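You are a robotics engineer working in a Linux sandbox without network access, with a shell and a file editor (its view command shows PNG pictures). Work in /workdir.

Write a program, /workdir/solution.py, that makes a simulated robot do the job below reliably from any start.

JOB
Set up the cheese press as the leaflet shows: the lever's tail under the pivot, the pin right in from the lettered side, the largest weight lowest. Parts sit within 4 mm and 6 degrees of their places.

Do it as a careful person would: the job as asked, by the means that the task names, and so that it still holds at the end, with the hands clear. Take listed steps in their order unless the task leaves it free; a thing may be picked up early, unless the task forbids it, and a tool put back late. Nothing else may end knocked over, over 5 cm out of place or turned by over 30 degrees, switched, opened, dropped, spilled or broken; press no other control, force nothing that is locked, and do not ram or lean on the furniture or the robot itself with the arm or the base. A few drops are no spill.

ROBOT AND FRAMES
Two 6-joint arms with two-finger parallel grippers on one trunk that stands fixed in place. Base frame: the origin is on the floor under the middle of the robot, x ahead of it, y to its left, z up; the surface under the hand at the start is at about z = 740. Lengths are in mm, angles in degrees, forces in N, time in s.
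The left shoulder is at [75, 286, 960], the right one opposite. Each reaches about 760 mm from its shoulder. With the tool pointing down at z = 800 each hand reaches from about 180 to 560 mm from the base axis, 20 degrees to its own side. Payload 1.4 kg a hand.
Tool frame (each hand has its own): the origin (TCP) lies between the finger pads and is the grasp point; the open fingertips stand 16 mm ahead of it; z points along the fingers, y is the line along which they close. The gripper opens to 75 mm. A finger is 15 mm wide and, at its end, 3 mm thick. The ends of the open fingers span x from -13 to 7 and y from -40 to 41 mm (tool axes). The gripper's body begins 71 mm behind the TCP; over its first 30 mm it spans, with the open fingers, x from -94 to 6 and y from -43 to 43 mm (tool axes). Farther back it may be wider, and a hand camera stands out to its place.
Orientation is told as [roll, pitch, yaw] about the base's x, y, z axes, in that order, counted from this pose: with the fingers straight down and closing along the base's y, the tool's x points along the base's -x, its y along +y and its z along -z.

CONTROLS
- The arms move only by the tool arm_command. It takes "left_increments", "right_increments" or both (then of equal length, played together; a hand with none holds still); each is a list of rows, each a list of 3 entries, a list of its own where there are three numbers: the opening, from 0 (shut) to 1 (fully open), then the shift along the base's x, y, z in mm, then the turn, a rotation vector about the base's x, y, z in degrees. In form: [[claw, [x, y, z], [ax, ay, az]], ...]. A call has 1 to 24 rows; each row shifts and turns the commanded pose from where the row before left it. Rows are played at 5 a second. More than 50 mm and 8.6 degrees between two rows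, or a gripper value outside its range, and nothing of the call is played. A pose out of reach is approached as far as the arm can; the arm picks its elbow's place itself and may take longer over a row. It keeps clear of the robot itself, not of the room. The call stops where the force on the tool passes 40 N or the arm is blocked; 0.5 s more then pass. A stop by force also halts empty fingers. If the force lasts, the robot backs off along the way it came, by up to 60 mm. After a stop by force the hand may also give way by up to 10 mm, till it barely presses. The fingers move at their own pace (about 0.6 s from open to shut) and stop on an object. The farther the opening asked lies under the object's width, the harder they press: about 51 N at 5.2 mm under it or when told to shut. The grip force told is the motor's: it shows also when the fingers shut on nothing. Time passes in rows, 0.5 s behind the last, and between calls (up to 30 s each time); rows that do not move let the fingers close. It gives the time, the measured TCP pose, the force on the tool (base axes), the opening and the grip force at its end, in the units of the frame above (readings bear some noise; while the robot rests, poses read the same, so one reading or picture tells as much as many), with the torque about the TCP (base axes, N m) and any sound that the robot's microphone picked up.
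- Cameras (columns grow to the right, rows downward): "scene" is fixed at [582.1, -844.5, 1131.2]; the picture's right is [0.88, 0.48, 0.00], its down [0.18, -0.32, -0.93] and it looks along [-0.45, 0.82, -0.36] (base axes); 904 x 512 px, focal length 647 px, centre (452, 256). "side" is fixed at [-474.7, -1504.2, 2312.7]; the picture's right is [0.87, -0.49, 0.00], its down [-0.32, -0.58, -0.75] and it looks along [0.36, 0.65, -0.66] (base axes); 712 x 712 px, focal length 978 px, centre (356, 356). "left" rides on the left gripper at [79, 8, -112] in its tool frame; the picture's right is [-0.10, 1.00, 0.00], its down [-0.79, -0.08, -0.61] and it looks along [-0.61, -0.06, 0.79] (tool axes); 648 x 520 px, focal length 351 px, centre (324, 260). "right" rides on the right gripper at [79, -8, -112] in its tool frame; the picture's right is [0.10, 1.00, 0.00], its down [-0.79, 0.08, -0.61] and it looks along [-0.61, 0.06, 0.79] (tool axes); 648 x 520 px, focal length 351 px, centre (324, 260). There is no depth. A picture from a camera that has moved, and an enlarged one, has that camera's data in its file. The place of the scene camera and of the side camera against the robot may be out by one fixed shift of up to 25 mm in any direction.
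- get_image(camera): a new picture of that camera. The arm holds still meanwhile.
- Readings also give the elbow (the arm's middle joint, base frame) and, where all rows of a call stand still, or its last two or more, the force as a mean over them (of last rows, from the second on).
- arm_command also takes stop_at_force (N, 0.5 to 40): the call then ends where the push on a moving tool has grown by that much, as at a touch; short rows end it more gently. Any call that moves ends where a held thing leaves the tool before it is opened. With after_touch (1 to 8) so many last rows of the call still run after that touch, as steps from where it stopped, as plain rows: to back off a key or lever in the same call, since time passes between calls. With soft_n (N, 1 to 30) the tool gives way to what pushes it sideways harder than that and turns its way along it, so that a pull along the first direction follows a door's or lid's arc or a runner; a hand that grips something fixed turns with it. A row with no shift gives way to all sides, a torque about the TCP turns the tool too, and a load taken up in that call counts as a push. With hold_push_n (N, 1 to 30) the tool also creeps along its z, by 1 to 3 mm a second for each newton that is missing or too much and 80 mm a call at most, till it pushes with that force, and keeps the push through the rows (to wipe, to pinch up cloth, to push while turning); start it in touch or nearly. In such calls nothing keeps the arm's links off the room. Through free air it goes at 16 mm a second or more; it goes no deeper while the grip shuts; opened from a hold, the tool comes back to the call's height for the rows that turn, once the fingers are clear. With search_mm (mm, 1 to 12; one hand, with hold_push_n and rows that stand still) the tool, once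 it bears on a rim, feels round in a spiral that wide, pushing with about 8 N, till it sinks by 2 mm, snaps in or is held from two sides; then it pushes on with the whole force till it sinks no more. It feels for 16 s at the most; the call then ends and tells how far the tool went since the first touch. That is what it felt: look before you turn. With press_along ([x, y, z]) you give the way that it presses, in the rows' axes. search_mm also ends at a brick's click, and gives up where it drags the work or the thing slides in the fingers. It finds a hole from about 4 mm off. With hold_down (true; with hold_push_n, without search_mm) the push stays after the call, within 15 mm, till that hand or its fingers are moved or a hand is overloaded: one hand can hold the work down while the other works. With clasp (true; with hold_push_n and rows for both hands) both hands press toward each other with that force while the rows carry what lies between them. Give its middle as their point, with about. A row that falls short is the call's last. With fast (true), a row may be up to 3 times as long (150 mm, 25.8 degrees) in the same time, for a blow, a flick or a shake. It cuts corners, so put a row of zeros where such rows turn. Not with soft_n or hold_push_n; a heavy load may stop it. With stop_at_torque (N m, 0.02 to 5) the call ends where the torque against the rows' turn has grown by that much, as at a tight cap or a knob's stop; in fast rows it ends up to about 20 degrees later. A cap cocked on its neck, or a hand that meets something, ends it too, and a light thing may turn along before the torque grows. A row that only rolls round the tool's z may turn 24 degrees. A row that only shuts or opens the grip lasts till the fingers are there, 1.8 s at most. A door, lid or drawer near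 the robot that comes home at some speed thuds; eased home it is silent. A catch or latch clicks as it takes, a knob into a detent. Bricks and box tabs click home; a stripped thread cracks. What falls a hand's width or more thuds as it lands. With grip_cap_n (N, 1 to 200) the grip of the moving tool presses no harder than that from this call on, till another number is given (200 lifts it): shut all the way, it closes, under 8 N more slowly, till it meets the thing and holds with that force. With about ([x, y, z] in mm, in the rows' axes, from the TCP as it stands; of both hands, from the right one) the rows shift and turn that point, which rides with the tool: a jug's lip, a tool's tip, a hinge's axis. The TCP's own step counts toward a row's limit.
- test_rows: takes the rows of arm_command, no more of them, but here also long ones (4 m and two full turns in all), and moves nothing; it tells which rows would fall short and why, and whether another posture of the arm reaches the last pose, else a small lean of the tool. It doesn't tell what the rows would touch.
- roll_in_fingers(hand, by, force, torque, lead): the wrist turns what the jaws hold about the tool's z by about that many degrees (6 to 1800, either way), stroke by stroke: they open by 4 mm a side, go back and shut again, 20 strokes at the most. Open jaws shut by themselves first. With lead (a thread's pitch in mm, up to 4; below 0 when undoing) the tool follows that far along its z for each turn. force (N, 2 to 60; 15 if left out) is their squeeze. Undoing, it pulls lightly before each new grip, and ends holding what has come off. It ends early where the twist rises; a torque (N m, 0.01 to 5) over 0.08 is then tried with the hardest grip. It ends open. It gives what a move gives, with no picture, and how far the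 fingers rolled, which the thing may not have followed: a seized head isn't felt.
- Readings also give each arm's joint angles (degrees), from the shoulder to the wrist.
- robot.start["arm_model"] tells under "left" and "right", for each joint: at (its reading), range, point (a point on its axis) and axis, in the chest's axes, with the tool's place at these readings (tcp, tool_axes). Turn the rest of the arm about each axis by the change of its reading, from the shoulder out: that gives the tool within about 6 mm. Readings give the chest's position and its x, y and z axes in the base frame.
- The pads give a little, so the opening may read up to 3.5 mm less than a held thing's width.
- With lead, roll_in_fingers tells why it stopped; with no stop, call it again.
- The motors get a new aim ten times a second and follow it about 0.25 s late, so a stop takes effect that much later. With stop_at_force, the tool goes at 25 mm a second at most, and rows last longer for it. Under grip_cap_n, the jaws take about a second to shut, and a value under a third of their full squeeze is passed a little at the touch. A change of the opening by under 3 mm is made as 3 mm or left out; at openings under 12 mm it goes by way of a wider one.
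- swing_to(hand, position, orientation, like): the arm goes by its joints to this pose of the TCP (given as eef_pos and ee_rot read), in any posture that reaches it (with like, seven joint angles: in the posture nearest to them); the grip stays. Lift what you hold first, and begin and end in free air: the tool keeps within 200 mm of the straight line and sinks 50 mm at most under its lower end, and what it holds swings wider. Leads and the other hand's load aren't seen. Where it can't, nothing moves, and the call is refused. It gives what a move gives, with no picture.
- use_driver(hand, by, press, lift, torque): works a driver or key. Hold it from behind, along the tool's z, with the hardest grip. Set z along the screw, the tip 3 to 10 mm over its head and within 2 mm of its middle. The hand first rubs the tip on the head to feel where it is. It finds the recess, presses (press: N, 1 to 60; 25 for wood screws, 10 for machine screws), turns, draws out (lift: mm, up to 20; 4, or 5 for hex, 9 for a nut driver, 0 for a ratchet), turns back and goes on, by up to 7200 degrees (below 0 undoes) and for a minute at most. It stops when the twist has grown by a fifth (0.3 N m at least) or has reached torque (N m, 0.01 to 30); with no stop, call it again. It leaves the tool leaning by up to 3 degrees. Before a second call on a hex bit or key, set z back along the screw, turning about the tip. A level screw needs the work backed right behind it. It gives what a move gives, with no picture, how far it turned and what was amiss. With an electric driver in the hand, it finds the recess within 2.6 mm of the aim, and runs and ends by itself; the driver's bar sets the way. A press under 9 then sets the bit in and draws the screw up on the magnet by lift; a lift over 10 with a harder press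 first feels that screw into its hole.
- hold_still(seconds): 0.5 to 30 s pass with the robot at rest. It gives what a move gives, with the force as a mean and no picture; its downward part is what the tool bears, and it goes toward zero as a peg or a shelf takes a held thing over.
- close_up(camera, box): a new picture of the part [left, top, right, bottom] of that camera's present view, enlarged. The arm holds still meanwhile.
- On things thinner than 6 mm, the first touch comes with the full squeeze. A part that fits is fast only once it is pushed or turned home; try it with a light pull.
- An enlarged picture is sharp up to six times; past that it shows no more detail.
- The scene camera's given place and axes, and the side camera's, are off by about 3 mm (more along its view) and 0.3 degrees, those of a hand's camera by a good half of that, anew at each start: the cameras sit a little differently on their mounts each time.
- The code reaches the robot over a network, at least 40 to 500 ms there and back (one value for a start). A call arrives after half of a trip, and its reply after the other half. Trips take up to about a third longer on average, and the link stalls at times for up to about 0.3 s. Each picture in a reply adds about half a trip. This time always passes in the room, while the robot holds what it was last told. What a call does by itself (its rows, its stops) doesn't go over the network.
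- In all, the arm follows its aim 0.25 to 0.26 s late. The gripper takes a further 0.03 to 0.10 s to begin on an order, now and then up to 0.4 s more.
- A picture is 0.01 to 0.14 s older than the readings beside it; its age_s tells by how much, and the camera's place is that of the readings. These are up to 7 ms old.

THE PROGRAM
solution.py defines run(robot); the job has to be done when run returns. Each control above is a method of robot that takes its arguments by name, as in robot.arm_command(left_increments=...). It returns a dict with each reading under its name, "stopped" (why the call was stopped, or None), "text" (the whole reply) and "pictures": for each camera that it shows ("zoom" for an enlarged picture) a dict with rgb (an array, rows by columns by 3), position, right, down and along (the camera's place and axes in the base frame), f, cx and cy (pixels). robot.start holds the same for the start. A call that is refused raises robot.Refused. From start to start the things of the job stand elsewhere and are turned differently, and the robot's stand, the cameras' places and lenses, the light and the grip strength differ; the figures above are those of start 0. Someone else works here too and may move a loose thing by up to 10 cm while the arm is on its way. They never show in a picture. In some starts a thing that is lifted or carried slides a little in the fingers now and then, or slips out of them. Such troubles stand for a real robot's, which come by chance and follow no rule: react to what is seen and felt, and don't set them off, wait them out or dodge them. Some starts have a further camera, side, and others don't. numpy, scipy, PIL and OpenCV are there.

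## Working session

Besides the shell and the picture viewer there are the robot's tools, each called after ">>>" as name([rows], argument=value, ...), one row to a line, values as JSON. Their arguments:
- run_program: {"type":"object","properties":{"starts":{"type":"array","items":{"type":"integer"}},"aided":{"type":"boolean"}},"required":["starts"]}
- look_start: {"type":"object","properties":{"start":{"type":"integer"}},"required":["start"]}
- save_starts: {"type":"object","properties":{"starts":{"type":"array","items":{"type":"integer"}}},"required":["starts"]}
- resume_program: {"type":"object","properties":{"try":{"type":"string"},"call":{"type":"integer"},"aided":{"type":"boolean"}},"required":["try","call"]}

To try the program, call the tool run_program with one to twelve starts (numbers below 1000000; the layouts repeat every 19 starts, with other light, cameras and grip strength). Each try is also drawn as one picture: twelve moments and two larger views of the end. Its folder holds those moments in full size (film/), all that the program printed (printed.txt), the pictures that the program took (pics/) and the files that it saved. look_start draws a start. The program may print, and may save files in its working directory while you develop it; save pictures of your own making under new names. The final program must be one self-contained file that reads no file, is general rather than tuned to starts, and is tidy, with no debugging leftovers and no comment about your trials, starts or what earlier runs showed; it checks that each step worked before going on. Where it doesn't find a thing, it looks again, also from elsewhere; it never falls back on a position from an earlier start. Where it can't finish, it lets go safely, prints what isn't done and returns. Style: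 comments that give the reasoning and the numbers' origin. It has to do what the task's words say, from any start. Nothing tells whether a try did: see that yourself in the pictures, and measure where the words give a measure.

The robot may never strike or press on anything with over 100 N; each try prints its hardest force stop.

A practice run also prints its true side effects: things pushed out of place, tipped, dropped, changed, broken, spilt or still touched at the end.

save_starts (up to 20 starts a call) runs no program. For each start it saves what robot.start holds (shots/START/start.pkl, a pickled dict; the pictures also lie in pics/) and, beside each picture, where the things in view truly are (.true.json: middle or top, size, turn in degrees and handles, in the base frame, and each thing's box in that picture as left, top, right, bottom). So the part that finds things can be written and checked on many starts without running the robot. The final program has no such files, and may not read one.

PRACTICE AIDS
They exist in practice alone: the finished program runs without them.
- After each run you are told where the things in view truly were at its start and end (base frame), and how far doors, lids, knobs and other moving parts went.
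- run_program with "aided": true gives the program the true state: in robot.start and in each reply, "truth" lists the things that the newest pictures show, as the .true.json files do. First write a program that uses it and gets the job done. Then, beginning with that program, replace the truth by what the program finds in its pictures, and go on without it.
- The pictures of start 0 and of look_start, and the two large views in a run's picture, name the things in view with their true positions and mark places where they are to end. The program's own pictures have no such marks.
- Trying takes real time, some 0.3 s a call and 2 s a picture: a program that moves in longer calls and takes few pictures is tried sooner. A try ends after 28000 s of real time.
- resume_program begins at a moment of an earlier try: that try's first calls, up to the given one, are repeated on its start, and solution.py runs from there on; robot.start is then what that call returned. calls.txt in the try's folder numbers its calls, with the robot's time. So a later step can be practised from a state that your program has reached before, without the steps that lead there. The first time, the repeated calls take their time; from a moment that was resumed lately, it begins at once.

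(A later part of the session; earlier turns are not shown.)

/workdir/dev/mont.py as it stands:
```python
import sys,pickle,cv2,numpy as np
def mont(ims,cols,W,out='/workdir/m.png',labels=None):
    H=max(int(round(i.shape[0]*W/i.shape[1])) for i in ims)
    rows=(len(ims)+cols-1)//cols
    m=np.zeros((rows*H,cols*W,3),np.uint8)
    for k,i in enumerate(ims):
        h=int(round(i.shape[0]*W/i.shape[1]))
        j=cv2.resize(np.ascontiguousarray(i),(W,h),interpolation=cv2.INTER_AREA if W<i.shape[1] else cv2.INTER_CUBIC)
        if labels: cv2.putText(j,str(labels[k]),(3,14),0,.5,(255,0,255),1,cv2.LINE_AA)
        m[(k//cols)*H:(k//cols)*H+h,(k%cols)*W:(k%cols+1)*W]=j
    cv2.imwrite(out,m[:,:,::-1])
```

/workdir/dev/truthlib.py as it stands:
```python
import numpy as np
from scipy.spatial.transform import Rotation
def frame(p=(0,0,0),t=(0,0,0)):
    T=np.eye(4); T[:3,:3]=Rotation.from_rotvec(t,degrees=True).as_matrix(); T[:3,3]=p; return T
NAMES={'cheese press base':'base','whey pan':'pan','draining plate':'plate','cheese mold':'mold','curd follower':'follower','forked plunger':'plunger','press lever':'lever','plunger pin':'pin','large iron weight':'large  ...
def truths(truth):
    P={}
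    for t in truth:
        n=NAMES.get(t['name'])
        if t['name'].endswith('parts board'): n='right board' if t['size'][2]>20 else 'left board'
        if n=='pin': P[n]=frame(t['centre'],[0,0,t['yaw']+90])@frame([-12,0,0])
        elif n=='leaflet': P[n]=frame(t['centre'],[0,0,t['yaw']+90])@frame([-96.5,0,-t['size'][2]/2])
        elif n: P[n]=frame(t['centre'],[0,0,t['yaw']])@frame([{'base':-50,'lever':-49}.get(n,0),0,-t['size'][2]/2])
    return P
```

```bash
cd /workdir; cat src/f_world.py src/g_press.py
```

```text
# ------------------------------------------------------------------------------- finding and tracking

class World(Belief):
    """Finds the things in pictures and follows them."""
    GOOD = 0.5      # true fits mostly have a quality over 0.6, chance fits under 0.4
    SURE = 0.35     # the worth of one very good fit of a whole thing, or of two fair ones

    def solids(self, view, skip):
        """All that may stand in the way, in camera axes."""
        camera = inv(self.pose(view.camera))
        solids = [(SHAPES[name], camera @ self.pose(name), 0.5) for name in self.things() if name != skip]
        for hand in HANDS:
            joints, opening = self.posture[hand]
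            solids.append((Balls(self.chains[hand].balls(joints)), camera, 5))
            if hand != skip:
                solids.append((hand_shape(opening), camera @ self.pose(hand), 2 if hand in view.camera else 8))
        return solids + [(TRUNK, camera @ self.chest, 5)]

    def fit(self, view, name):
        pose, rows = self.relative(name, view.camera)
        cov = rows @ self.cov @ rows.T + spread(0.5, 0.4)
        return Fit(view, name, pose, cov, self.solids(view, name))

    def study(self, view):
        """Correct the belief from a picture; gives the fits of all things that should show in it.

        The plainest things go first: they correct the camera and so narrow the search for the rest.
        """
        self.assume(view.posture)
        camera = inv(self.pose(view.camera))
        lengths = {name: Outline(view, SHAPES[name], camera @ self.pose(name), self.solids(view, name), 60).length
                   for name in self.things()}
        names = [name for name in sorted(lengths, key=lengths.get, reverse=True) if lengths[name] > Fit.LEAST]
        fits = {}
        for name in names + names:
            if name not in fits or not fits[name].taken and any(fit.taken for fit in fits.values()):
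                fits[name] = fit = self.fit(view, name)
                fit.taken = fit.quality > self.GOOD and self.observe(fit)
        return fits

    def floor(self, points):
        """Height of what lies under these points: table, parts board or the press's board."""
        heights = np.full(points.shape[:-1], TABLE)
        for name, (x0, x1, y, z) in FLOORS.items():
            if name in self.mean:
                local = apply(inv(self.pose(name)), points)
                heights[(local[..., 0] > x0) & (local[..., 0] < x1) & (abs(local[..., 1]) < y)] = TABLE + z
        return heights

    def uncovered(self, view, name, height):
        """1 where the picture shows the level at this height, 0 where something known is in the way."""
        camera = self.pose(view.camera)
        pixels = np.stack(np.meshgrid(*(np.arange(2, size, 5) for size in view.size)), -1)
        rays = np.dstack([(pixels - view.centre) / view.focal, np.ones(pixels.shape[:2])])
        depths = (camera[2, 3] - height) / np.maximum(-rays @ camera[2, :3], 0.05)
        covered = hidden((rays * depths[..., None]).reshape(-1, 3), np.zeros(3), self.solids(view, name))
        return cv2.resize(np.float32(~covered).reshape(depths.shape), tuple(view.size))

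    def candidates(self, view, name, search):
        """Sweep the thing over a part of the table; gives the few poses that the picture supports best."""
        shape, camera, rests = SHAPES[name], inv(self.pose(view.camera)), search.rests
        step = np.clip(shape.radius / 11, 2.5, 14)
        grid = np.meshgrid(*(spaced(a, b, step) for a, b in zip(*search.area)), TABLE + search.level)
        places = np.stack(grid, -1).reshape(-1, 3)
        if name not in (*FLOORS, 'leaflet'):
            places[:, 2] = np.maximum(places[:, 2], self.floor(places))
        mask = self.uncovered(view, name, TABLE + search.level + 12 + apply(rests[0], shape.paint)[:, 2].mean())
        tint, found = np.dstack([view.colour(name) * mask, mask]), []
        around = np.vstack([circle(r * shape.radius, 0, 0.7 * shape.radius) for r in (0.2, 0.7)]) + Z * 10
        places = places[view.read(tint, view.project(apply(camera, places[:, None] + around)))[..., 0].any(1)]
        if not len(places):
            return [], step
        origins, cells = apply(camera, places), places[:, :2] // max(120, 1.5 * shape.radius) @ [1, 100]
        for rest in rests:
            turned = frame(turn=camera[:3, :3]) @ rest
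            skin = origins[:, None] + apply(turned, thinned(shape.paint, 16))
            coloured, seen = view.read(tint, view.project(skin)).mean(1).T
            likely = (seen > 0.25) & (coloured > 0.5 * seen)
            for cell in np.unique(cells[likely]):
                chosen = np.flatnonzero((cells == cell) & likely)
                middle = origins[chosen[norm(origins[chosen] - origins[chosen].mean(0)).argmin()]]
                outline = Outline(view, shape, frame(middle) @ turned, count=120)
                if outline.length > Fit.LEAST:
                    pixels = view.project(origins[chosen, None] + outline.points - middle)
                    scores = outline.edge_score(pixels, 0.7 * step * view.focal / norm(middle), mask)
                    scores = scores * np.sqrt(outline.share) + 0.3 * coloured[chosen] / seen[chosen]
                    found += [(scores[i], frame(places[chosen[i]]) @ rest) for i in np.argsort(-scores)[:3]]
        poses = []
        for _, pose in sorted(found, key=lambda entry: -entry[0])[:60]:
            corners = thinned(shape.skin, 8)
            if all(norm(apply(pose, corners) - apply(other, corners)).mean() > 3 * step for other in poses):
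                poses.append(pose)
        return poses[:4], step

    def find(self, name, views, searches, least=0.0, sweeps=None):
        """Search the pictures (or so many of them) for a thing, and enter it where all agree best, if well enough."""
        best, posture = None, self.posture
        for search, view in ((search, view) for search in searches for view in views[:sweeps]):
            self.assume(view.posture)
            poses, step = self.candidates(view, name, search)
            for pose in poses:
                twin, (height, tilt) = self.copy(), search.doubt
                twin.set(name, pose, spread([100, 100, height], [tilt, tilt, 8]))
                # Where it lies in the picture is known to a step, however far off the camera may be.
                twin.constrain(name, view.camera, twin.relative(name, view.camera)[0], [step, step, 3 * step], 90)
                merit = twin.support(view, name, 0.3)
                if merit:
                    merit += sum(twin.support(other, name, 0.15) for other in views if other is not view)
                # A search with more freedom always fits a little better, so it has to do clearly better.
                if merit > least * (1.25 if best and search is not winner else 1):
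                    best, least, winner = twin, merit, search
            if best and least > self.SURE:
                break
        if best:
            vars(self).update(vars(best))
        self.assume(posture)
        return best is not None

    def support(self, view, name, least):
        """Take in what a picture shows of one thing, if at least this share of it; gives how much that is worth."""
        self.assume(view.posture)
        fit = self.fit(view, name)
        taken = fit.quality > self.GOOD and fit.share > least and self.observe(fit)
        return (fit.quality - self.GOOD) * fit.share if taken else 0


# Poses in which a thing may rest, the standard deviations of its height and tilt from them, the corners of
# the area to sweep, and the height over the table of what it rests on, if that is no board.
Search = namedtuple('Search', 'rests doubt area level')
EVERYWHERE = ((120, -640), (820, 640))
# The turns by which a tall part falls over.  The lever then lies on its side, or on an edge and its collar.
FALLS = {'mold': [90 * X], 'plunger': [90 * X, 90 * Y], 'lever': [82 * X, -82 * X]}


def rests(name, tips=(0 * X,), step=None):
    """The thing tipped by each of these turns and set on a floor, at yaws that move its rim by a search step."""
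    shape, upright = SHAPES[name], not np.any(tips)
    period = 360 if not upright else 1 if name in ROUND else 180 if name == 'plunger' or 'board' in name else 360
    yaws = np.arange(0, period, step or np.clip(600 / shape.radius, 3, 10))
    poses = [spin(yaw) @ frame(turn=tip) for tip in tips for yaw in yaws]
    return [raised(pose, -apply(pose, shape.skin)[:, 2].min()) for pose in poses]


def searches(name, doubt=(2, 2), area=EVERYWHERE, level=0):
    """The ways in which a thing may lie, the likeliest first: on its foot, fallen over, or propped up."""
    found = [Search(rests(name), doubt, area, level)]
    if name in FALLS:
        found.append(Search(rests(name, FALLS[name]), np.hypot(doubt, (4, 5)), area, level))
    if name in ROUND:
        found.append(Search(rests(name, [12 * X, 24 * X, 36 * X], 30), np.hypot(doubt, (6, 7)), area, level))
    return found


# --------------------------------------------------------------------------- grips and places of the parts

ORDER = ('pan', 'plate', 'mold', 'follower', 'plunger', 'lever', 'pin', *WEIGHTS)     # the leaflet's steps
# The stack on the press's axis: what a part sits in, the height of its foot over the table, how deep it
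# goes in, and the gap round it.
STACK = {'pan': ('base', 22, 9, 1.0), 'plate': ('pan', 26.5, 14, 1.5), 'mold': ('plate', 31.6, 15.5, 1.3),
         'follower': ('mold', 76.4, 23.5, 1.0), 'plunger': ('follower', 88.7, 24, 0.5)}
PIVOT = np.array([-83.0, 0, 0])     # under the pivot, in the base's axes
HOLE = np.array([0, 0, 62.0])       # the middle of the plunger's holes, in its axes
PAD = np.array([-2.0, 0, 9])        # the middle of the finger pads, in the tool's axes
TIPS = np.array([[5.3, 0, 15.8], [-5.6, 0, 15.8]])
HOVER = 48.0                        # from so far the fingertips clear the top of any part by 10 mm

SUPPORTS = {**{name: STACK[name][0] for name in STACK}, 'lever': 'base', 'pin': 'plunger', **dict.fromkeys(WEIGHTS, 'lever')}

Grip = namedtuple('Grip', 'pose width cost firm')   # the tool's pose in the part's axes; firm enough to fit it by?


def pinches(place, closing, width, cost=0.0, leans=(-15, 0, 12, 22, 30, 37, 43, 48, 55), firm=True):
    """Grips whose fingertips come down to a place: either way round, and leaning more or less to reach far."""
    grips = []
    for y in (closing, -closing):
        for lean in leans:
            axes = np.transpose([np.cross(y, -Z), y, -Z]) @ rot(-lean * Y)
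            depth = ((TIPS - PAD) @ axes[2]).min()
            grips.append(Grip(frame(place - depth * Z - axes @ PAD, axes), width, cost + (lean / 40) ** 2, firm))
    return grips


# Wide parts are taken by their wall.  The lever balances near x = 55, and the pin must be held far back
# on its head if the fingers are not to meet the plunger first.
GRIPS = {'pan': pinches([0, 60.6, 6.5], Y, 3.2), 'plate': pinches([0, 49.5, 10], Y, 3),
         'mold': pinches([0, 44.85, 52], Y, 3.7), 'follower': pinches([0, 0, 18], Y, 40),
         'plunger': pinches([0, 0, 48], Y, 34) + pinches([0, 0, 40], X, 28, 0.7),
         'lever': [grip for x in (40, 55, 70, 85, 100, 115) for grip in pinches([x, 0, 10], Y, 16, ((x - 55) / 35) ** 2)],
         'pin': [grip for x in (-9, -12, -15, -18) for grip in pinches([x, 0, -6], Y, 20.8, ((x + 9) / 7) ** 2)],
         **{name: pinches([0, 0, 2.5], Y, 2 * radius) for name, radius in WEIGHTS.items()}}
# A part that has fallen over is taken with the hand leaning one way, and stands once it leans the other way.
# The lever then has only its spike to offer.
RIGHTING = (-55, -48, -42, 62, 70)
GRIPS['mold'] += pinches([0, 44.85, 52], Y, 3.7, 0, RIGHTING)
GRIPS['plunger'] += pinches([0, 0, 48], Y, 34, 0, RIGHTING) + pinches([0, 0, 40], X, 28, 0.7, RIGHTING)
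GRIPS['lever'] += pinches([SPIKE, 0, 42], X, 8, 4, (55, *RIGHTING), False)


def opening_to_take(width):
    return min(75, width + 18)


def opening_to_leave(width):
    """A finger outside the plate's wall has only 4 mm of room in the pan."""
    return min(75, width + (6 if width < 10 else 12))


def backed(tools, distance):
    """Tool poses drawn back from a grip: upwards, as far as the plane between the fingers allows."""
    y, z = tools[..., :3, 1], tools[..., :3, 2]
    tools = tools.copy()
    tools[..., :3, 3] += distance * unit(Z - y * y[..., 2:] - 0.05 * z)
    return tools


def likenesses(name):
    """Turns after which a part looks the same."""
    if name == 'pin':
        return hinge(np.zeros(3), X, np.arange(0, 360, 60))
    return spin(np.arange(0, 360, 15 if name in ROUND else 180 if name == 'plunger' else 360))


def liberties(name):
    """Turns that do not matter once a part is in its place, and what each costs."""
    if name == 'pin':
        rolls = np.arange(-45, 46, 15)
        return hinge(np.zeros(3), X, rolls), abs(rolls) / 15
    return likenesses(name), np.zeros(len(likenesses(name)))


# A part passes its stops in turn, moving against `out`.  It leaves one when its leading point is within the
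# slack along each of the stop's axes.  At a tight stop it may be in touch, and must not be pushed for long.
Stop = namedtuple('Stop', 'pose point out slack tight')
LOOSE = 4.0     # slack in a direction in which the part is guided anyway


def approach(seat, depth, gap, point=ORIGIN, out=Z):
    """Stops on a straight way to the mouth of a hole of this depth, with this gap across.

    The steps shrink towards the mouth, which gives the arm's error time to die down.
    """
    gate = 0.55 + 0.4 * np.asarray(gap)
    return [Stop(seat @ frame((depth + distance) * out), point, out, np.where(out, along, gate + more), False)
            for distance, more, along in ((20, 7, 8), (11, 2.5, 3), (6, 1, 2.5), (2.5, 0, 1.6))]


def entry(seat, depth, point=ORIGIN, out=Z, last=LOOSE):
    """Stops within the hole, so close that a jam brings no more than some 20 N; the last lies 1 mm too deep."""
    distances = spaced(max(depth - 6, -1), -1, 9)
    return [Stop(seat @ frame(distance * out), point, out, np.where(out, 2.4, LOOSE if distance > -1 else last), True)
            for distance in distances]


def route_home(world, name):
    """The stops by which a part goes to its place, as the press stands now."""
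    base = world.pose('base')
    if name in STACK:
        # A part goes in on the axis of the one below.  Then it is drawn towards the axis of the press, so that
        # the gaps do not add up; a little away from the post, where the lever's tail has only 1 mm to spare.
        below, height, depth, gap = STACK[name]
        place = world.relative(below, 'base')[0][:3, 3] * [1, 1, 0]
        inwards = 0.4 * X - place
        mouth, seat = (base @ frame(place + unit(inwards) * min(norm(inwards), way) + Z * height) for way in (0.2 * gap, 2.5))
        return approach(mouth, depth, gap) + entry(seat, depth, last=1.5)
    if name in WEIGHTS:
        height = 26 + 14 * list(WEIGHTS).index(name)
        seat = world.pose('lever') @ frame([SPIKE, 0, height])
        return approach(seat, 74 - height, 2.0) + entry(seat, 74 - height)
    plunger = world.relative('plunger', 'base')[0]
    plunger = plunger @ spin(180 * (plunger[0, 0] < 0))
    if name == 'pin':
        seat = base @ plunger @ frame(HOLE - 17 * Y, 90 * Z)
        return approach(seat, 42, 1.5, 42 * X, -X) + entry(seat, 42, 42 * X, -X)
    # The lever drops into the fork with its tail short of the post.  Then it slides under the pivot with
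    # its tail 6 degrees down, which leaves 4 mm above and below, and levels out with the holes in line.
    place = np.maximum(apply(plunger, HOLE), [-0.3, -np.inf, 0])

    def lever(yaw, shift, dip):
        return base @ frame(place, yaw * Z) @ frame(shift, -dip * Y) @ frame(-12 * Z)

    yaw = angle_about(Z, X, place - PIVOT)
    fork, slot, tail = lever(yaw_of(plunger), [35, 0, 11], 0), lever(yaw, [9, 0, 6], 6), np.array([-97, 0, 12])
    return [*approach(fork, 15, [8, 0.7, 0], -35 * X), *entry(fork, 15, -35 * X),
            *approach(slot, 18, [0, 1, 4], tail, X)[2:], *entry(slot, 18, tail, X),
            Stop(lever(yaw, 2 * Z, 2), 12 * Z, Z, np.array([0.8, LOOSE, 2.4]), False),
            Stop(lever(yaw, -Z, 1), 12 * Z, Z, np.array([1.2, LOOSE, 2.4]), True)]


def route_down(spot):
    """The stops by which a part is put down in the open."""
    return [Stop(raised(spot, height), ORIGIN, Z, np.array([8, 8, slack]), height < 0)
            for height, slack in ((25, 8), (5, 3), (-1, 2.0))]


def at_home(world, name):
    """Whether a part is within three quarters of the 4 mm and 6 degrees that the job allows."""
    stop = route_home(world, name)[-1]
    pose = inv(stop.pose @ frame(stop.out)) @ world.pose(name)
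    axes = [2] if name in ROUND else [0] if name == 'pin' else [0, 2]
    return norm(apply(pose, stop.point) - stop.point) < 3 and abs(pose[axes, axes]).min() > np.cos(np.radians(4.5))
```

```bash
cd /workdir; cat src/h_planner.py src/i_arm.py
```

```text
# ---------------------------------------------------------------------------------------- planning

# A part goes home, turned by `pose`, or it is put down at `pose` to be taken again in another grip.
Plan = namedtuple('Plan', 'cost hand grip likeness home pose')


class Planner:
    """Chooses hands, grips and ways.  A cost of 1 is a slight drawback; one of 4 is near the limit."""
    REGRIP = 7.0    # the cost of putting a part down on the way
    WIDE = 20.0     # room wanted in passing: the arm's error, and the corners that it cuts

    def __init__(self, world):
        self.world, self.fixtures = world, [(TRUNK, world.chest)]
        self.random = np.random.default_rng(0)

    def obstacles(self, skip):
        return self.fixtures + [(SHAPES[name], self.world.pose(name)) for name in self.world.things() if name != skip]

    @staticmethod
    def gaps(balls, obstacles):
        """Room round each ball (..., 4), told up to 30 mm."""
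        centres, radii = balls[..., :3].reshape(-1, 3), balls[..., 3].ravel()
        gaps = np.minimum(centres[:, 2] - TABLE - radii, 30)
        for shape, pose in obstacles:
            near = norm(centres - apply(pose, shape.middle)) < shape.radius + radii + 30
            if near.any():
                gaps[near] = np.minimum(gaps[near], shape.distance(apply(inv(pose), centres[near])) - radii[near])
        return gaps.reshape(balls.shape[:-1])

    def body(self, hand, joints, carried):
        """The arm's balls, with those that its tool carries, at these joint readings."""
        world, chain = self.world, self.world.chains[hand]
        true = world.bent(hand, joints)
        balls = np.concatenate([chain.balls(true), np.broadcast_to(carried, true.shape[:-1] + carried.shape)], -2)
        balls[..., -len(carried):, :3] = apply(chain.tool(true), carried[:, :3])
        balls[..., :3] = apply(world.mean[hand + ' root'], balls[..., :3])
        return balls

    def strain(self, hand, tools):
        """The cost of holding the tool at these poses, for the joints' limits and the arm's reach."""
        joints, spare = self.world.joints_for(hand, tools)
        freedom = self.world.chains[hand].freedom(joints)
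        cost = ((15 - freedom).clip(0) / 7) ** 2 + ((35 - spare).clip(0) / 16) ** 2
        return np.where((freedom < 2.5) | (spare < 4), np.inf, cost), joints

    def handling(self, hand, name, routes, grips, opening):
        """The cost of each route (r, s, 4, 4) of a part in each grip, with the move to or from its last pose."""
        costs, obstacles = np.full((len(routes), len(grips)), np.inf), self.obstacles(name)
        for index, grip in enumerate(grips):
            tools = routes @ grip.pose
            strain, joints = self.strain(hand, np.concatenate([tools, backed(tools[:, -1:], HOVER)], 1))
            able = np.isfinite(strain).all(1)
            if able.any():
                carried = hand_balls(opening(grip.width), HANDS[hand])
                balls = self.body(hand, joints[able], carried)
                gaps = self.gaps(balls, obstacles)
                if opening is opening_to_take:
                    own = SHAPES[name].distance(apply(grip.pose, carried[:, :3])) - carried[:, 3]
                    gaps[..., -len(own):] = np.minimum(gaps[..., -len(own):], own + 5)
                # The fingertips are steered by sight; the farther a part is from them, the more room it needs.
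                far = norm(balls[0, 0, :, :3] - apply(tools[able][0, 0], TIPS[0]))
                wanted, least = np.minimum(0.15 * far - 1, self.WIDE), np.minimum(0.04 * far - 2, 5)
                lack = ((wanted - gaps) / (wanted - least)).max((1, 2)).clip(0)
                costs[able, index] = np.where(lack > 1, np.inf, 4 * lack ** 2 + strain[able].max(1))
        return costs

    def spots(self, name):
        """Poses in which a part can stand firmly on the boards or on the table between them."""
        world, shape = self.world, SHAPES[name]
        covered = np.vstack([apply(world.pose(floor), SHAPES[floor].skin) for floor in FLOORS if floor in world.mean])
        low, high = covered.min(0) + 25, covered.max(0) - 25
        places = np.stack(np.meshgrid(spaced(low[0], high[0], 35), spaced(low[1], high[1], 35), 0), -1).reshape(-1, 3)
        places[:, 2] = world.floor(places)
        level = world.floor(places[:, None] + circle(min(shape.radius, 45), 0, 15)) == places[:, 2:]
        rests = spin(np.arange(0, 360, 20)) @ frame(-np.r_[shape.middle[:2], shape.skin[:, 2].min()])
        poses = np.array([frame(place) @ rest for place in places[level.all(1)] for rest in rests])
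        # Raised by 15 mm, a part is still within 12 mm of any block that it would stand on or touch.
        skin = apply(poses, thinned(shape.skin, 120)) + 15 * Z
        bounds = ConvexHull(covered[:, :2]).equations
        within = (skin[..., :2] @ bounds[:, :2].T + bounds[:, 2]).max((1, 2)) < -5
        return poses[within & (self.gaps(np.insert(skin, 3, 0, -1), self.obstacles(name)).min(1) > 12)]

    def choose(self, name, holder=None, home=True, whim=0):
        """The best way on for a part that lies about, or that a hand holds in a grip (hand, grip).

        With a whim, costs are changed by chance, so that what has failed is not simply repeated.
        """
        world, grips, like = self.world, GRIPS[name], likenesses(name)
        starts = {}     # for each hand: grips, their costs at the start, and the likenesses that give those
        if holder:
            starts[holder[0]] = [holder[1]], np.zeros(1), like[:1]
        for hand in () if holder else HANDS:
            costs = self.handling(hand, name, (world.pose(name) @ like)[:, None], grips, opening_to_take)
            costs += whim * self.random.random(costs.shape) + whim * self.random.random(len(grips))
            starts[hand] = grips, costs.min(0) + [grip.cost for grip in grips], like[costs.argmin(0)]

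        def best(routes, extras, poses, home):
            plans = [Plan(np.inf, *[None] * 5)]
            for hand, (grips, costs, likes) in starts.items():
                able = np.flatnonzero(np.isfinite(costs) & [grip.firm or not home for grip in grips])
                totals = self.handling(hand, name, routes, [grips[i] for i in able], opening_to_leave)
                totals += costs[able] + extras[:, None]
                if totals.size:
                    route, grip = np.unravel_index(totals.argmin(), totals.shape)
                    plans.append(Plan(totals.min(), hand, grips[able[grip]], likes[able[grip]], home, poses[route]))
            return min(plans, key=lambda plan: plan.cost)

        plans = []
        if home:
            turns, extras = liberties(name)
            routes = thinned(np.array([stop.pose for stop in route_home(world, name)]), 4) @ turns[:, None]
            plans.append(best(routes, extras, turns, True))
        if not home or plans[0].cost > self.REGRIP:
            spots = self.spots(name)[:, None]
            onward = np.full(len(spots), np.inf if home else 0)
            for hand in HANDS if home else ():
                ends = (self.handling(hand, name, routes, grips, opening_to_leave) + extras[:, None]).min(0)
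                able = np.flatnonzero(np.isfinite(ends) & [grip.firm for grip in grips])
                again = self.handling(hand, name, spots, [grips[i] for i in able], opening_to_take)
                totals = again + ends[able] + [grips[i].cost for i in able]
                onward = np.minimum(onward, totals.min(1, initial=np.inf))
            spots, onward = spots[np.isfinite(onward)], onward[np.isfinite(onward)]
            way = norm(spots[:, 0, :3, 3] - world.pose(name)[:3, 3]) / 1000
            plans.append(best(spots, onward + way + self.REGRIP, spots[:, 0], False))
        plan = min(plans, key=lambda plan: plan.cost)
        if not np.isfinite(plan.cost):
            raise Failure(f'no hand can reach the {name} and bring it on')
        return plan

    def way(self, hand, tool, opening, load=None):
        """Joint readings by way of which the tool comes to a pose: the lowest clear ones, or the least tight."""
        world, chain = self.world, self.world.chains[hand]
        other = next(name for name in HANDS if name != hand)
        parked = self.body(other, world.posture[other][0], hand_balls(75, HANDS[other]))
        obstacles = self.obstacles(load) + [(Balls(parked), frame())]
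        carried = np.vstack([hand_balls(width, HANDS[hand]) for width in {opening, round(world.posture[hand][1])}])
        if load:
            skin = apply(world.relative(load, hand)[0], thinned(SHAPES[load].skin, 150))
            carried = np.vstack([carried, np.insert(skin, 3, 0, -1)])
        tools = np.array([world.pose(hand), tool])

        def lifted(pose, pull, height):
            """Joint readings for the pose at a height, leaning outwards if it is hard to reach there."""
            pose = frame([pull, 0, height - pose[2, 3]]) @ pose
            leans = np.arange(0, 41, 5)
            axis = unit(np.cross(pose[:3, 3] - chain.points[0], Z))
            strain, joints = self.strain(hand, hinge(pose[:3, 3], axis, leans) @ pose)
            return joints[(strain + (leans / 20) ** 2).argmin()] if np.isfinite(strain).any() else None

        ends = np.array([world.posture[hand][0], world.joints_for(hand, tool)[0].clip(chain.low + 2, chain.high - 2)])
        end_balls = self.body(hand, ends, carried)
        end_gaps = self.gaps(end_balls, obstacles)
        ways, top = [ends], tools[:, 2, 3].max()
        for pull in (0, -50, 50, -100):
            for height in np.arange(top, max(top + 70, 1040), 22):
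                ups = [lifted(pose, pull, height) for pose in tools]
                if all(up is not None for up in ups):
                    ways.append(np.array([ends[0], *ups, ends[1]]))
        best, least = None, np.inf
        for way in ways:
            joints = np.vstack([np.linspace(a, b, 2 + int(abs(b - a).max() / 2)) for a, b in zip(way, way[1:])])
            balls = self.body(hand, joints, carried)
            # Near either end a ball needs no more room than it has there.
            wanted = (end_gaps[:, None] - 2 + 0.3 * (norm(balls[..., :3] - end_balls[:, None, :, :3]) - 40).clip(0)).min(0)
            lack = (np.minimum(wanted, self.WIDE) - self.gaps(balls, obstacles)).max()
            if lack < least - 1:
                best, least = way, lack
            if least < 1:
                break
        if least > 0.75 * self.WIDE:
            raise Failure(f'the {hand} arm has no clear way')
        return best


# ------------------------------------------------------------------------------------------ motion

class Arm:
    """Moves one arm.

    The tool rests some millimetres off its aim and strays by about half a millimetre with each move.
    So every move is a change from the present readings, and a fine one is repeated until it is good.
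    """
    QUICK, GENTLE = 34.0, 6.0   # greatest steps of a row, in mm; 5.5 mm count as a degree, as in a row's limits

    def __init__(self, robot, world, hand):
        self.robot, self.world, self.hand = robot, world, hand
        self.opening = 75.0     # what the fingers are told
        self.gripped = 0.0      # what they read when they took hold of a part
        self.lead = ORIGIN      # how far the aim has run ahead of the tool since it last moved freely

    def place(self):
        return self.world.chains[self.hand].tool(self.world.posture[self.hand][0])[:3, 3]

    def gap(self):
        return self.world.posture[self.hand][1]

    def holds(self):
        """Whether the fingers still stand about as far apart as when they took hold."""
        return self.gap() > 0.8 * self.gripped - 1.5

    def send(self, steps):
        steps, before = np.array(steps), self.place()
        rows = [[self.opening / 75, step[:3].tolist(), step[3:].tolist()] for step in steps]
        reply = self.robot.arm_command(**{self.hand + '_increments': rows})
        self.world.assume(self.world.posture_of(reply))
        if reply['stopped'] or any('out of reach' in key for key in reply):
            self.lead = ORIGIN
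            raise Failure(f"the {self.hand} arm stopped short ({reply['stopped'] or 'out of reach'})")
        self.lead = self.lead + steps[:, :3].sum(0) - (self.place() - before)
        if not self.holds():
            raise Failure(f'the {self.hand} hand has lost its hold')

    def follow(self, legs, pace):
        """Go along lines of joint readings, easing in and out of each, and let the arm come to rest."""
        def steps_of(joints):
            tools = self.world.chains[self.hand].tool(joints)
            return np.array([difference(a, b) for a, b in zip(tools, tools[1:])])

        calls = [[]]
        for leg in legs:
            steps = steps_of(leg)
            rows = np.pi / 2 * len(steps) * max(norm(steps[:, :3]).max(), 5.5 * norm(steps[:, 3:]).max()) / pace
            pieces = int(rows // 19) + 1    # a call has 24 rows at the most
            eased = (1 - np.cos(np.linspace(0, np.pi, int(rows / pieces) + 3))) / 2
            for piece in range(pieces if rows > 0.01 else 0):
                shares = (piece + eased) / pieces * len(steps)
                if len(calls[-1]) + len(eased) > 22:
                    calls.append([])
                calls[-1].extend(steps_of(np.transpose([np.interp(shares, range(len(leg)), joint) for joint in leg.T])))
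        calls[-1].extend(np.zeros((2, 6)))
        for steps in calls:
            self.send(steps)

    def travel(self, way):
        self.follow([np.linspace(a, b, 5) for a, b in zip(way, way[1:])], self.QUICK)
        self.lead = ORIGIN

    def glide(self, tool):
        """Move the tool gently in a straight line."""
        line = np.array([between(self.world.pose(self.hand), tool, share) for share in np.linspace(0, 1, 7)])
        self.follow([self.world.joints_for(self.hand, line)[0]], self.GENTLE)

    def relax(self):
        """Take back the aim's lead, with which the arm presses like a spring."""
        if norm(self.lead) > 3:
            self.send([np.r_[-self.lead / 3, ORIGIN]] * 3)
        self.lead = ORIGIN

    def grip(self, opening):
        """Move the fingers; gives the opening that they come to."""
        self.opening, self.gripped = opening, 0.0
        self.send(np.zeros((4, 6)))
        return self.gap()
```

```bash
cd /workdir; cat src/j_job.py; cat dev/hooks.py
```

```text
# ----------------------------------------------------------------------------------------- the job

class Job:
    # Tool poses (x, y, z, lean, yaw) from which the left hand sees its half of the table; the right hand
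    # takes their mirror images.  They pass over the press's post and short of the leaflet.
    LOOKOUTS = [(330, 300, 1020, 15, 0), (400, 440, 1005, 0, -75), (440, 290, 1000, 0, -90), (400, 150, 1000, 0, -100)]
    PARKING = (260, 430, 1000, 0, 0)
    TROUBLES = 10   # so many things may go wrong with one part before the job is given up

    def __init__(self, robot):
        self.robot, self.world = robot, World(robot.start)
        self.planner = Planner(self.world)
        self.arms = {hand: Arm(robot, self.world, hand) for hand in HANDS}
        self.parked, self.lost, self.done = set(), set(), []
        self.hand = 'left'      # the hand at work
        self.held = None        # its grip, if it holds a part
        self.close = False      # whether it is down among the things
        self.view = None        # the last picture

    @property
    def arm(self):
        return self.arms[self.hand]

    # Getting about

    @staticmethod
    def lookout(hand, x, y, z, lean, yaw):
        return frame([x, HANDS[hand] * y, z], rot(HANDS[hand] * yaw * Z) @ rot(-lean * Y) @ DOWN)

    def park(self, hand):
        if hand not in self.parked:
            way = self.planner.way(hand, self.lookout(hand, *self.PARKING), 75)
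            self.arms[hand].opening = 75
            self.arms[hand].travel(way)
            self.parked.add(hand)

    def go_to(self, hand, tool, opening, load=None, short=0):
        """Travel to a tool pose, or stop so far short of it, with the other arm out of the way."""
        for other in HANDS.keys() - {hand}:
            self.park(other)
        self.hand = hand
        self.parked.discard(hand)
        way = self.planner.way(hand, tool, opening, load)
        while short and len(way) > 1 and norm(self.world.flange(hand, way[-1])[:3, 3] - tool[:3, 3]) < short:
            back = way[-2] - way[-1]
            way = way[:-1] if norm(back) < 2 else np.vstack([way[:-1], way[-1] + unit(back)])
        self.arm.opening = 0 if load else opening
        self.arm.travel(way)

    # Looking

    def picture(self, camera):
        self.view = View(camera, self.robot.get_image(camera=camera)['pictures'][camera], self.world.posture)
        return self.view

    def survey(self):
        """Look over the table with both hands, and find everything on it."""
        world, views = self.world, {hand: [] for hand in HANDS}
        for hand in reversed(HANDS):
            for lookout in self.LOOKOUTS:
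                self.go_to(hand, self.lookout(hand, *lookout), 75)
                views[hand].append(self.picture(hand))
                world.support(self.view, hand, 0)   # the fingers tell how the camera sits
        self.park('left')
        left, right = views['left'] + views['right'], views['right'] + views['left']
        scene, now = self.picture('scene'), world.posture
        # Large plain things come first and put the arms right.  Then the boards tell where the rest can lie.
        stages = [((8, 3), [('mold', right), ('follower', right), ('pan', left), ('plate', left), ('lever', left)]),
                  ((0.5, 0.1), [('base', right[3::-1] + left[:4]), ('right board', right[:4]), ('left board', left[:4])]),
                  ((2, 2), [(name, right) for name in (*WEIGHTS, 'pin', 'plunger', 'holder')]),
                  ((0.5, 0.1), [('leaflet', [scene] + left[::-1])])]
        halves = {'right board': ((120, -640), (820, 0)), 'left board': ((120, 0), (820, 640))}
        for doubt, wanted in stages:
            for name, pictures in wanted:
                if not world.find(name, pictures, searches(name, doubt, halves.get(name, EVERYWHERE))):
                    self.lost.add(name)
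            for view in right + [scene]:
                world.study(view)
        world.assume(now)
        self.planner.fixtures += [(shape, world.pose(name)) for name, shape in RESTS.items() if name in world.mean]

    def look(self, name=None):
        """Take a picture with the hand at work; gives the fits.  The named part may have shifted a little."""
        if name:
            self.world.loosen(name, spread(0.3, 0.3))
        return self.world.study(self.picture(self.hand))

    def glance(self, name):
        """Take an enlarged picture of a thing and its surroundings with the scene camera; gives the fits."""
        scene = self.robot.start['pictures']['scene']
        middle = apply(self.world.relative(name, 'scene camera')[0], SHAPES[name].middle)
        size = np.array(scene['rgb'].shape[1::-1])
        half = size / 2 * min(1, (SHAPES[name].radius + 110) * scene['f'] / middle[2] / (size[0] / 2))
        centre = np.clip(middle[:2] * scene['f'] / middle[2] + [scene['cx'], scene['cy']], half, size - half)
        reply = self.robot.close_up(camera='scene', box=np.r_[centre - half, centre + half].round().astype(int).tolist())
        self.view = View('scene', reply['pictures']['zoom'], self.world.posture)
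        return self.world.study(self.view)

    def seen(self, fits, name, shift=6, turn=8):
        """Whether the last picture shows the thing, if need be somewhat off its place."""
        if name in fits and fits[name].taken:
            return True
        twin = self.world.copy()
        twin.loosen(name, spread(shift, turn))
        if not twin.support(self.view, name, 0.1):
            return False
        vars(self.world).update(vars(twin))
        return True

    def searches_near(self, name):
        """Someone may move a thing by 100 mm.  One that was dropped may also lie on the press, up to its top."""
        place = self.world.pose(name)[:2, 3]
        if name == 'base':
            return searches(name, (0.5, 0.1), (place - 130, place + 130))
        found, axis = searches(name, (3, 4), (place - 150, place + 150)), self.world.pose('base')[:2, 3]
        if norm(place - axis) < 130:
            top = max([0] + [self.world.pose(part)[2, 3] + SHAPES[part].skin[:, 2].max() - TABLE for part in self.done])
            for level in np.arange(top, 30, -25):
                found += searches(name, (12, 6), (axis - 60, axis + 60), level)
        return found

    def locate(self, name):
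        """Find a thing anew: near its last place from where the hand is, then from the lookouts, then anywhere."""
        world, known = self.world, name in self.world.mean
        near = self.searches_near(name) if known else []
        place = world.pose(name)[:3, 3] if known else np.array([400, 0, TABLE])

        def aside(entry):
            camera = self.lookout(entry[0], *entry[1]) @ world.mean[entry[0] + ' camera']
            return -unit(apply(inv(camera), place))[2] + 0.3 * (entry[0] != self.hand)

        views = []
        for hand, lookout in [(self.hand, None)] + sorted(((hand, pose) for hand in HANDS for pose in self.LOOKOUTS), key=aside):
            if lookout:
                self.go_to(hand, self.lookout(hand, *lookout), 75)
            self.look()
            views.insert(0, self.view)
            if len(views) < 5 and world.find(name, views, near, world.SURE / (1 + len(views)), 1):
                break
        else:
            if not world.find(name, views, searches(name, (0.5, 0.1) if name == 'base' else (3, 4))):
                raise Failure(f'the {name} is nowhere to be seen')
        self.lost.discard(name)

    def lose(self, name, why):
        self.lost.add(name)
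        raise Failure(f'the {name} {why}')

    # Leading a held part

    def tool_for(self, name, pose):
        """Where the tool has to be for the part that it holds to have this pose."""
        return pose @ inv(self.world.relative(name, self.hand)[0])

    def miss(self, name, stop):
        """The shift of the stop's point and the turn that would bring the part there, in the stop's axes."""
        return difference(inv(stop.pose) @ self.world.pose(name) @ frame(stop.point), frame(stop.point))

    def excess(self, name, stop):
        """By how much the part is farther from a stop than it may be; to be past it is no fault."""
        miss = self.miss(name, stop)
        shift = miss[:3] - max(0, miss[:3] @ stop.out) * stop.out
        return max(*(abs(shift) - stop.slack), norm(miss[3:]) - 2.5)

    def watch(self, name):
        """Look at the held part, which may slide in the fingers, and at the parts that it may have nudged."""
        for part in self.done:
            self.world.loosen(part, spread([0.15, 0.15, 0.03], [0.08, 0.08, 0.2]))
        fits = self.look(name)
        if not self.seen(fits, name, 3, 5):
            self.seen(fits, name, 8, 12)
        return fits

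    def step(self, name, stop, least=0, most=np.inf):
        """Move the held part towards a stop, advancing by no less and no more than so much.

        The joints stick and slip, so small corrections overshoot: they are made only in part.
        """
        change = self.miss(name, stop)
        ahead = -change[:3] @ stop.out
        across = change[:3] + ahead * stop.out
        change[:3] = across - unit(across) * min(0.3 * norm(across), 0.5) - np.clip(ahead, least, most) * stop.out
        change[3:] -= unit(change[3:]) * min(norm(change[3:]), 0.4)
        lead = inv(stop.pose) @ self.world.pose(name) @ frame(stop.point)
        self.arm.glide(self.tool_for(name, stop.pose @ nudged(lead, change) @ frame(-stop.point)))
        self.watch(name)

    def reach(self, name, aim):
        """Bring the held part to the stop that aim() gives; False if something holds it up.

        The arm presses with 2.5 N for each mm of lead from above, and with a fraction of that from the side.
        """
        for tries in range(5):
            self.step(name, aim(), most=3 if tries and aim().tight else np.inf)
            if self.excess(name, aim()) < 0 or aim().tight and norm(self.arm.lead * [0.4, 0.4, 1]) > 7:
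                break
        return self.excess(name, aim()) < 1.5

    def retreat(self, name, stops):
        self.arm.relax()
        for stop in reversed(stops):
            if not stop.tight:
                self.step(name, stop, least=-np.inf)

    def feed(self, name, route):
        """Lead the held part through the stops of route(), which follows what the pictures show.

        Where the part is held up, it goes back and tries again, ever farther to one side or another.
        """
        index, jams, aside = 1, 0, ORIGIN

        def aim():
            stop = route()[index]
            return stop._replace(pose=stop.pose @ frame(aside * (stop.out == 0)))

        while index < len(route()):
            tight = [stop.tight for stop in route()]
            if self.reach(name, aim):
                if tight[index]:
                    aside = ORIGIN
                else:
                    self.arm.lead = ORIGIN
                if tight[index + 1:index + 3] == [False, True]:
                    self.glance(name)
                index += 1
                continue
            jams += 1
            if jams > 5:
                raise Failure(f'the {name} does not go in')
            aside = 0.5 * (jams - 1) * np.cos(2.4 * jams + np.array([0, np.pi / 2, 0]))
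            first = max(i for i in range(1, index + 1) if not tight[i] and (i == 1 or tight[i - 1]))
            self.retreat(name, route()[first:index])
            index = first

    # The steps with one part

    def take(self, name, whim):
        """Go to a part, steering by sight, and grip it."""
        world, plan = self.world, self.planner.choose(name, whim=whim)
        grip, opening = plan.grip, opening_to_take(plan.grip.width)
        world.mean[name] = world.mean[name] @ plan.likeness
        self.go_to(plan.hand, backed(world.pose(name) @ grip.pose, HOVER), opening)
        for distance in (22, 0, 0, 0):
            if not self.seen(self.look(name), name):
                self.lose(name, 'is not where it was')
            tool = backed(world.pose(name) @ grip.pose, distance)
            if norm(world.pose(self.hand)[:3, 3] - tool[:3, 3]) < 1.5:
                break
            self.close = True
            self.arm.glide(tool)
        width = self.arm.grip(0)
        if abs(width - grip.width + 1) > 5:
            self.arm.grip(opening)
            raise Failure(f'the fingers missed the {name}')
        self.held, self.arm.gripped = grip, width
        world.attach(name, self.hand)
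        world.loosen(name, spread(1.5, 2.5))

    def bring(self, name, home):
        """Carry the held part to its place, or to where it is to be put down, and let go."""
        world = self.world
        grip = self.held._replace(pose=world.relative(self.hand, name)[0])
        plan = self.planner.choose(name, (self.hand, grip), home)

        def route():
            if not plan.home:
                return route_down(plan.pose)
            return [stop._replace(pose=stop.pose @ plan.pose) for stop in route_home(world, name)]

        if plan.home:
            # Before going down to the press, see that nobody has moved it.
            self.go_to(self.hand, self.tool_for(name, route()[0].pose), grip.width, name, 110)
            if not self.seen(self.watch(name), 'base', 3, 1) and not self.seen(self.glance('base'), 'base', 3, 1):
                self.lose('base', 'has moved')
        self.go_to(self.hand, self.tool_for(name, route()[0].pose), grip.width, name)
        self.close = True
        self.watch(name)
        self.feed(name, route)
        self.arm.relax()
        self.let_go(name, SUPPORTS[name] if plan.home else None)

    def let_go(self, name, support):
        width, self.held = self.held.width, None
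        self.world.attach(name, support)
        self.world.loosen(name, spread(0.8, 1.5))
        self.arm.grip(opening_to_leave(width))

    def back_off(self, name):
        """Bring the hand into free air, with the part if it holds it, and see where the part is."""
        world = self.world
        if self.held and not self.arm.holds():
            self.held, self.arm.gripped = None, 0.0
            world.attach(name, None)
            self.lost.add(name)
        if not self.close:
            return
        if self.held and name in ('lever', 'pin'):
            stops = route_home(world, name)
            gaps = [norm(self.miss(name, stop)[:3]) for stop in stops]
            if min(gaps) < 12:
                self.retreat(name, stops[:np.argmin(gaps)])
        self.close = False
        tools = np.array([backed(world.pose(self.hand), rise) for rise in (HOVER, 30, 15, 0)])
        self.arm.glide(tools[np.isfinite(self.planner.strain(self.hand, tools)[0]).argmax()])
        if self.held:
            self.watch(name)
        elif name not in self.lost and not self.seen(self.look(name), name) and not self.seen(self.glance(name), name):
            self.lose(name, 'is not where it was left')

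    def install(self, name):
        """Take a part to its place.  Whatever goes wrong, go on from what is then seen and felt."""
        world, troubles, takes, fits = self.world, 0, 0, 0
        while troubles < self.TROUBLES and takes < self.TROUBLES:
            try:
                self.back_off(name)
                for thing in ('base', name):
                    if thing in self.lost:
                        self.locate(thing)
                if self.held:
                    fits += 1
                    self.bring(name, home=fits < 4)
                elif at_home(world, name):
                    return self.accept(name)
                else:
                    takes, fits = takes + 1, 0
                    self.take(name, whim=max(0, takes - 2))
            except Failure as trouble:
                troubles, self.close = troubles + 1, True
                print(f'{name}: {trouble}')
        raise Failure(f'the {name} would not go to its place')

    def accept(self, name):
        """A part in the stack stands level on the one below and within its gap, which sharpens the belief."""
        world = self.world
        world.attach(name, SUPPORTS[name])
        if name in STACK:
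            below, height, _, gap = STACK[name]
            rise = height - (STACK[below][1] if below in STACK else 0)
            seat = frame(rise * Z, yaw_of(world.mean[name]) * Z)
            world.constrain(name, below, seat, [0.6 * gap, 0.6 * gap, 0.3], [0.3, 0.3, 90])
        self.done.append(name)


def run(robot):
    job = Job(robot)
    try:
        job.survey()
        for name in ORDER:
            job.install(name)
    except Failure as trouble:
        print(f'Not done: {", ".join(name for name in ORDER if name not in job.done)} ({trouble})')
        return
    for hand in HANDS:
        job.park(hand)
# ---- development hooks (not part of the final program)
import pickle as _pk, time as _tm, sys as _sy
_sy.path.insert(0, '/workdir/dev')
from truthlib import truths as _truths
np.set_printoptions(suppress=True, precision=1, linewidth=200)
_LOG = open('log.txt', 'w'); _REC = open('rec.pkl', 'wb'); _T0 = _tm.time(); _S = {'t': 0, 'n': 0, 'truth': {}, 'pic': None, 'calls': 0}
def _log(*a): print('%4.0f %5.1f c%d' % (_tm.time() - _T0, _S['t'], _S['calls']), *a, file=_LOG, flush=True)
def _rec(*a): _pk.dump(a, _REC); _REC.flush()
class _Robot:
    def __init__(s, r): s.r = r; s.start = r.start; s.Refused = r.Refused; _rec('start', {k: v for k, v in r.start.items()})
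    def __getattr__(s, k):
        def call(**kw):
            rep = getattr(s.r, k)(**kw); _S['t'] = rep.get('t', _S['t']); _S['calls'] += 1
            if 'truth' in rep: _S['truth'].update(_truths(rep['truth']))
            if rep.get('pictures'):
                p = dict(list(rep['pictures'].values())[0]); p['rgb'] = cv2.imencode('.png', p['rgb'])[1]; _S['n'] += 1
                _rec('pic', _S['n'], kw, p, dict(_S['truth']))
            else:
                _rec('call', k, kw, {a: b for a, b in rep.items() if a not in ('pictures', 'truth')})
                if rep['stopped'] or any('out of reach' in a for a in rep): _log('STOP', rep['stopped'], [(a, rep[a]) for a in rep if 'reach' in a or 'eef_pos' in a or 'wrist_force' in a])
            _S['rep'] = rep if not rep.get('pictures') else _S.get('rep')
            return rep
        return call
def _state(w): return {k: getattr(w, k) for k in ('mean', 'parent', 'slot', 'cov', 'posture')}
def _wrap(cls, name, before=None, after=None):
    f = getattr(cls, name)
    def g(s, *a, **k):
        x = before(s, *a, **k) if before else None
        try: r = f(s, *a, **k)
        except Failure as e: _log('FAIL in', name, e); raise
        if after: after(s, r, x, *a, **k)
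        return r
    setattr(cls, name, g)
def _short(n): return n.split()[0][:5] + ('B' if 'board' in n else '')
def _fits(r): return ' '.join(f"{_short(n)}:{f.quality:.2f}{'' if f.taken else '!'}" for n, f in r.items())
_wrap(Job, 'look', lambda s, *a: _rec('state', _S['n'] + 1, _state(s.world), a), lambda s, r, x, *a: _log('look#%d' % _S['n'], s.hand[0], _fits(r)))
_wrap(Job, 'glance', lambda s, *a: _rec('state', _S['n'] + 1, _state(s.world), a), lambda s, r, x, *a: _log('glance#%d' % _S['n'], _fits(r), _vs(s, a[0])))
_wrap(Job, 'seen', None, lambda s, r, x, fits, n, *a: None if n in fits and fits[n].taken else _log('   wide', n, a, r))
def _vs(s, name):
    T = _S['truth']
    if name not in T or 'base' not in T or 'base' not in s.world.mean: return ''
    t, e = (inv(T['base']) @ T[name])[:3, 3] - [0, 0, .5], s.world.relative(name, 'base')[0][:3, 3]
    return 'true %s est-true %s' % (t, e - t)
def _after_step(s, r, x, name, stop, **k):
    _log('   step', 'b' if 'least' in k else 'T' if stop.tight else 'f', 'was', x[:3], 'miss', s.miss(name, stop), 'ex %.1f' % s.excess(name, stop), 'lead', s.arm.lead, _vs(s, name), 'F', _S['rep'].get(s.hand + '_wrist_force'))
_wrap(Job, 'step', lambda s, name, stop, **k: s.miss(name, stop), _after_step)
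_wrap(Arm, 'grip', None, lambda s, r, x, o: _log(' grip', o, '->', r))
_wrap(Planner, 'choose', None, lambda s, p, x, n, *a, **k: _log('PLAN', n, p.hand, 'cost %.1f' % p.cost, 'home' if p.home else 'down %s' % p.pose[:3, 3], 'pad', apply(p.grip.pose, PAD), 'lean %.0f' % np.degrees(np.arcsin(-p.grip.pose[2, 0]))))
_wrap(Planner, 'way', None, None)
_wrap(World, 'find', None, lambda s, r, x, n, *a, **k: _log('find', n, r, (s.pose(n)[:3, 3], 'tilt %.0f' % tilt_of(s.pose(n))) if r else '', _S['truth'][n][:3, 3] if n in _S['truth'] else ''))
_wrap(Job, 'take', lambda s, n, **k: _log('== take', n), None)
_wrap(Job, 'locate', lambda s, n, **k: _log('== locate', n), None)
_wrap(Job, 'back_off', None, None)
_wrap(Job, 'bring', lambda s, n, **k: _log('== bring', n), lambda s, r, x, n, **k: _log('   LEFT', n, _vs(s, n)))
_wrap(Job, 'accept', lambda s, n: _log('   HOME', n, _vs(s, n), 'turn', rotvec(s.world.relative(n, 'base')[0])), None)
_run = run
def run(robot):
    try: _run(_Robot(robot))
    except Exception:
        import traceback; _log('CRASH', traceback.format_exc()); print('CRASH')
    finally: _log('END')
```

```bash
cd /workdir/dev; cat t53.py; cat dv.py; cat tr.py; ls ../runs | tail -8; ls ../runs/017_start5 ../runs/017_start5/film
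```

```text
from dv import *
run=sys.argv[1]; R=records(run); ims=[]; L=[]
for n in map(int,sys.argv[2:]):
    w,v,T=at_look(R,n); f=w.study(v); a=cv2.resize(v.rgb,None,fx=4,fy=4,interpolation=cv2.INTER_CUBIC); o=overlay(w,v,v.rgb,4,['lever','plunger','base'])
    for p in ([-95,0,12],[0,0,12],[175,0,25]):
        c=(4*v.project(apply(w.relative('lever',v.camera)[0],p))).astype(int).clip(0,4*v.size)
        ims.append(np.pad(o,((220,220),(280,280),(0,0)))[c[1]:c[1]+440,c[0]:c[0]+560]); L.append(n)
mont(ims,3,560,labels=L)
from core import *
import pickle,time,sys
from mont import mont
NAMES={'cheese press base':'base','whey pan':'pan','draining plate':'plate','cheese mold':'mold','curd follower':'follower','forked plunger':'plunger','press lever':'lever','plunger pin':'pin','large iron weight':'large weight','medium iron weight':'medium weight','small iron weight':'small weight','cheese press leaflet':'leaflet'}
def truths(truth):
    P={}
    for t in truth:
        n=NAMES.get(t['name'])
        if t['name'].endswith('parts board'): n='right board' if t['size'][2]>20 else 'left board'
        if n=='pin': P[n]=frame(t['centre'],[0,0,t['yaw']+90])@frame([-12,0,0])
        elif n=='leaflet': P[n]=frame(t['centre'],[0,0,t['yaw']+90])@frame([-96.5,0,-t['size'][2]/2])
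        elif n: P[n]=frame(t['centre'],[0,0,t['yaw']])@frame([{'base':-50,'lever':-49}.get(n,0),0,-t['size'][2]/2])
    return P
def overlay(w,view,rgb,scale=1,names=None,fits=None):
    w=w.copy(); w.assume(view.posture)
    im=cv2.resize(rgb,None,fx=scale,fy=scale,interpolation=cv2.INTER_CUBIC); cam=inv(w.pose(view.camera))
    for n in names or w.things():
        pose=fits[n].pose if fits and n in fits else cam@w.pose(n)
        o=Outline(view,solids_shape(n,view),pose,w.solids(view,n))
        for u in (view.project(o.points)+.5)*scale-.5: cv2.circle(im,(int(u[0]*16),int(u[1]*16)),10,(255,0,0),-1,cv2.LINE_AA,4)
    return im
def load(path):
    L=pickle.load(open(path,'rb')); st=L[0][1]; w=World(st); V=[]; P=truths(st['truth'])
    for e in L:
        if e[0]=='pic':
            v=View(e[1],e[3],w.posture_of(e[4])); v.rgb=e[3]['rgb']; V.append(v)
    for e in L:
        if e[0]=='pic': P.update(truths(e[5]['truth']))
    S={}
    for c in ('right','left','scene'):
        S[c]=View(c,st['pictures'][c],w.posture_of(st)); S[c].rgb=st['pictures'][c]['rgb']
    return w,V,S,P
def records(run):
    out=[]
    with open(f'/workdir/runs/{run}/rec.pkl','rb') as f:
        while True:
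            try: out.append(pickle.load(f))
            except (EOFError,pickle.UnpicklingError): return out
def at_look(R,n):
    """world as it was before look n, the view, and the truth"""
    w=World(R[0][1]); st=next(r for r in R if r[0]=='state' and r[1]==n); vars(w).update(copy.deepcopy(st[2]))
    r=next(r for r in R if r[0]=='pic' and r[1]==n); p=dict(r[3]); p['rgb']=cv2.imdecode(p['rgb'],-1)
    v=View(r[2]['camera'],p,w.posture); v.rgb=p['rgb']
    return w,v,r[4]
"""tr.py RUN a b name... : truth (base frame) and belief per picture"""
from dv import *
np.set_printoptions(suppress=True,precision=1,linewidth=220,floatmode='fixed')
R=records(sys.argv[1]); a,b=int(sys.argv[2]),int(sys.argv[3]); names=[n.replace('_',' ') for n in sys.argv[4:]]
S={r[1]:r for r in R if r[0]=='state'}; w=World(R[0][1]); last=None; B0=None
for r in R:
    if r[0]=='call': last=r
    if r[0]=='pic' and a<=r[1]<=b and r[1]+1 in S:
        T=r[4]; B=inv(T['base']); vars(w).update(S[r[1]+1][2]); B0=T['base'] if B0 is None else B0
        hand=[k for k in last[2] if 'increments' in k][0].split('_')[0]; d=np.sum([x[1] for x in last[2][hand+'_increments']],0)@B0[:3,:3]
        s=' '.join(f"{n[:3]} {(B@T[n])[:3,3].round().astype(int)}{yaw_of(B@T[n]):.0f} e{(w.relative(n,'base')[0][:3,3]-(B@T[n])[:3,3]).round().astype(int)}" for n in names)
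        print(r[1],r[2]['camera'][0],'cmd',d.round().astype(int),'F',(np.array(last[3][hand+'_wrist_force'])@B0[:3,:3]).round().astype(int),s,'B',(inv(B0)@T['base'])[:2,3].round().astype(int))
015_start9
016_start4
016_start7
016_start9
017_start4
017_start5
017_start7
017_start9
../runs/017_start5:
calls.txt
film
film.png
log.txt
pics
printed.txt
rec.pkl
solution.py

../runs/017_start5/film:
00_0s.png
01_56s.png
02_181s.png
03_292s.png
04_456s.png
05_744s.png
06_1180s.png
07_1453s.png
08_1787s.png
09_2198s.png
10_2997s.png
11_3379s.png
```

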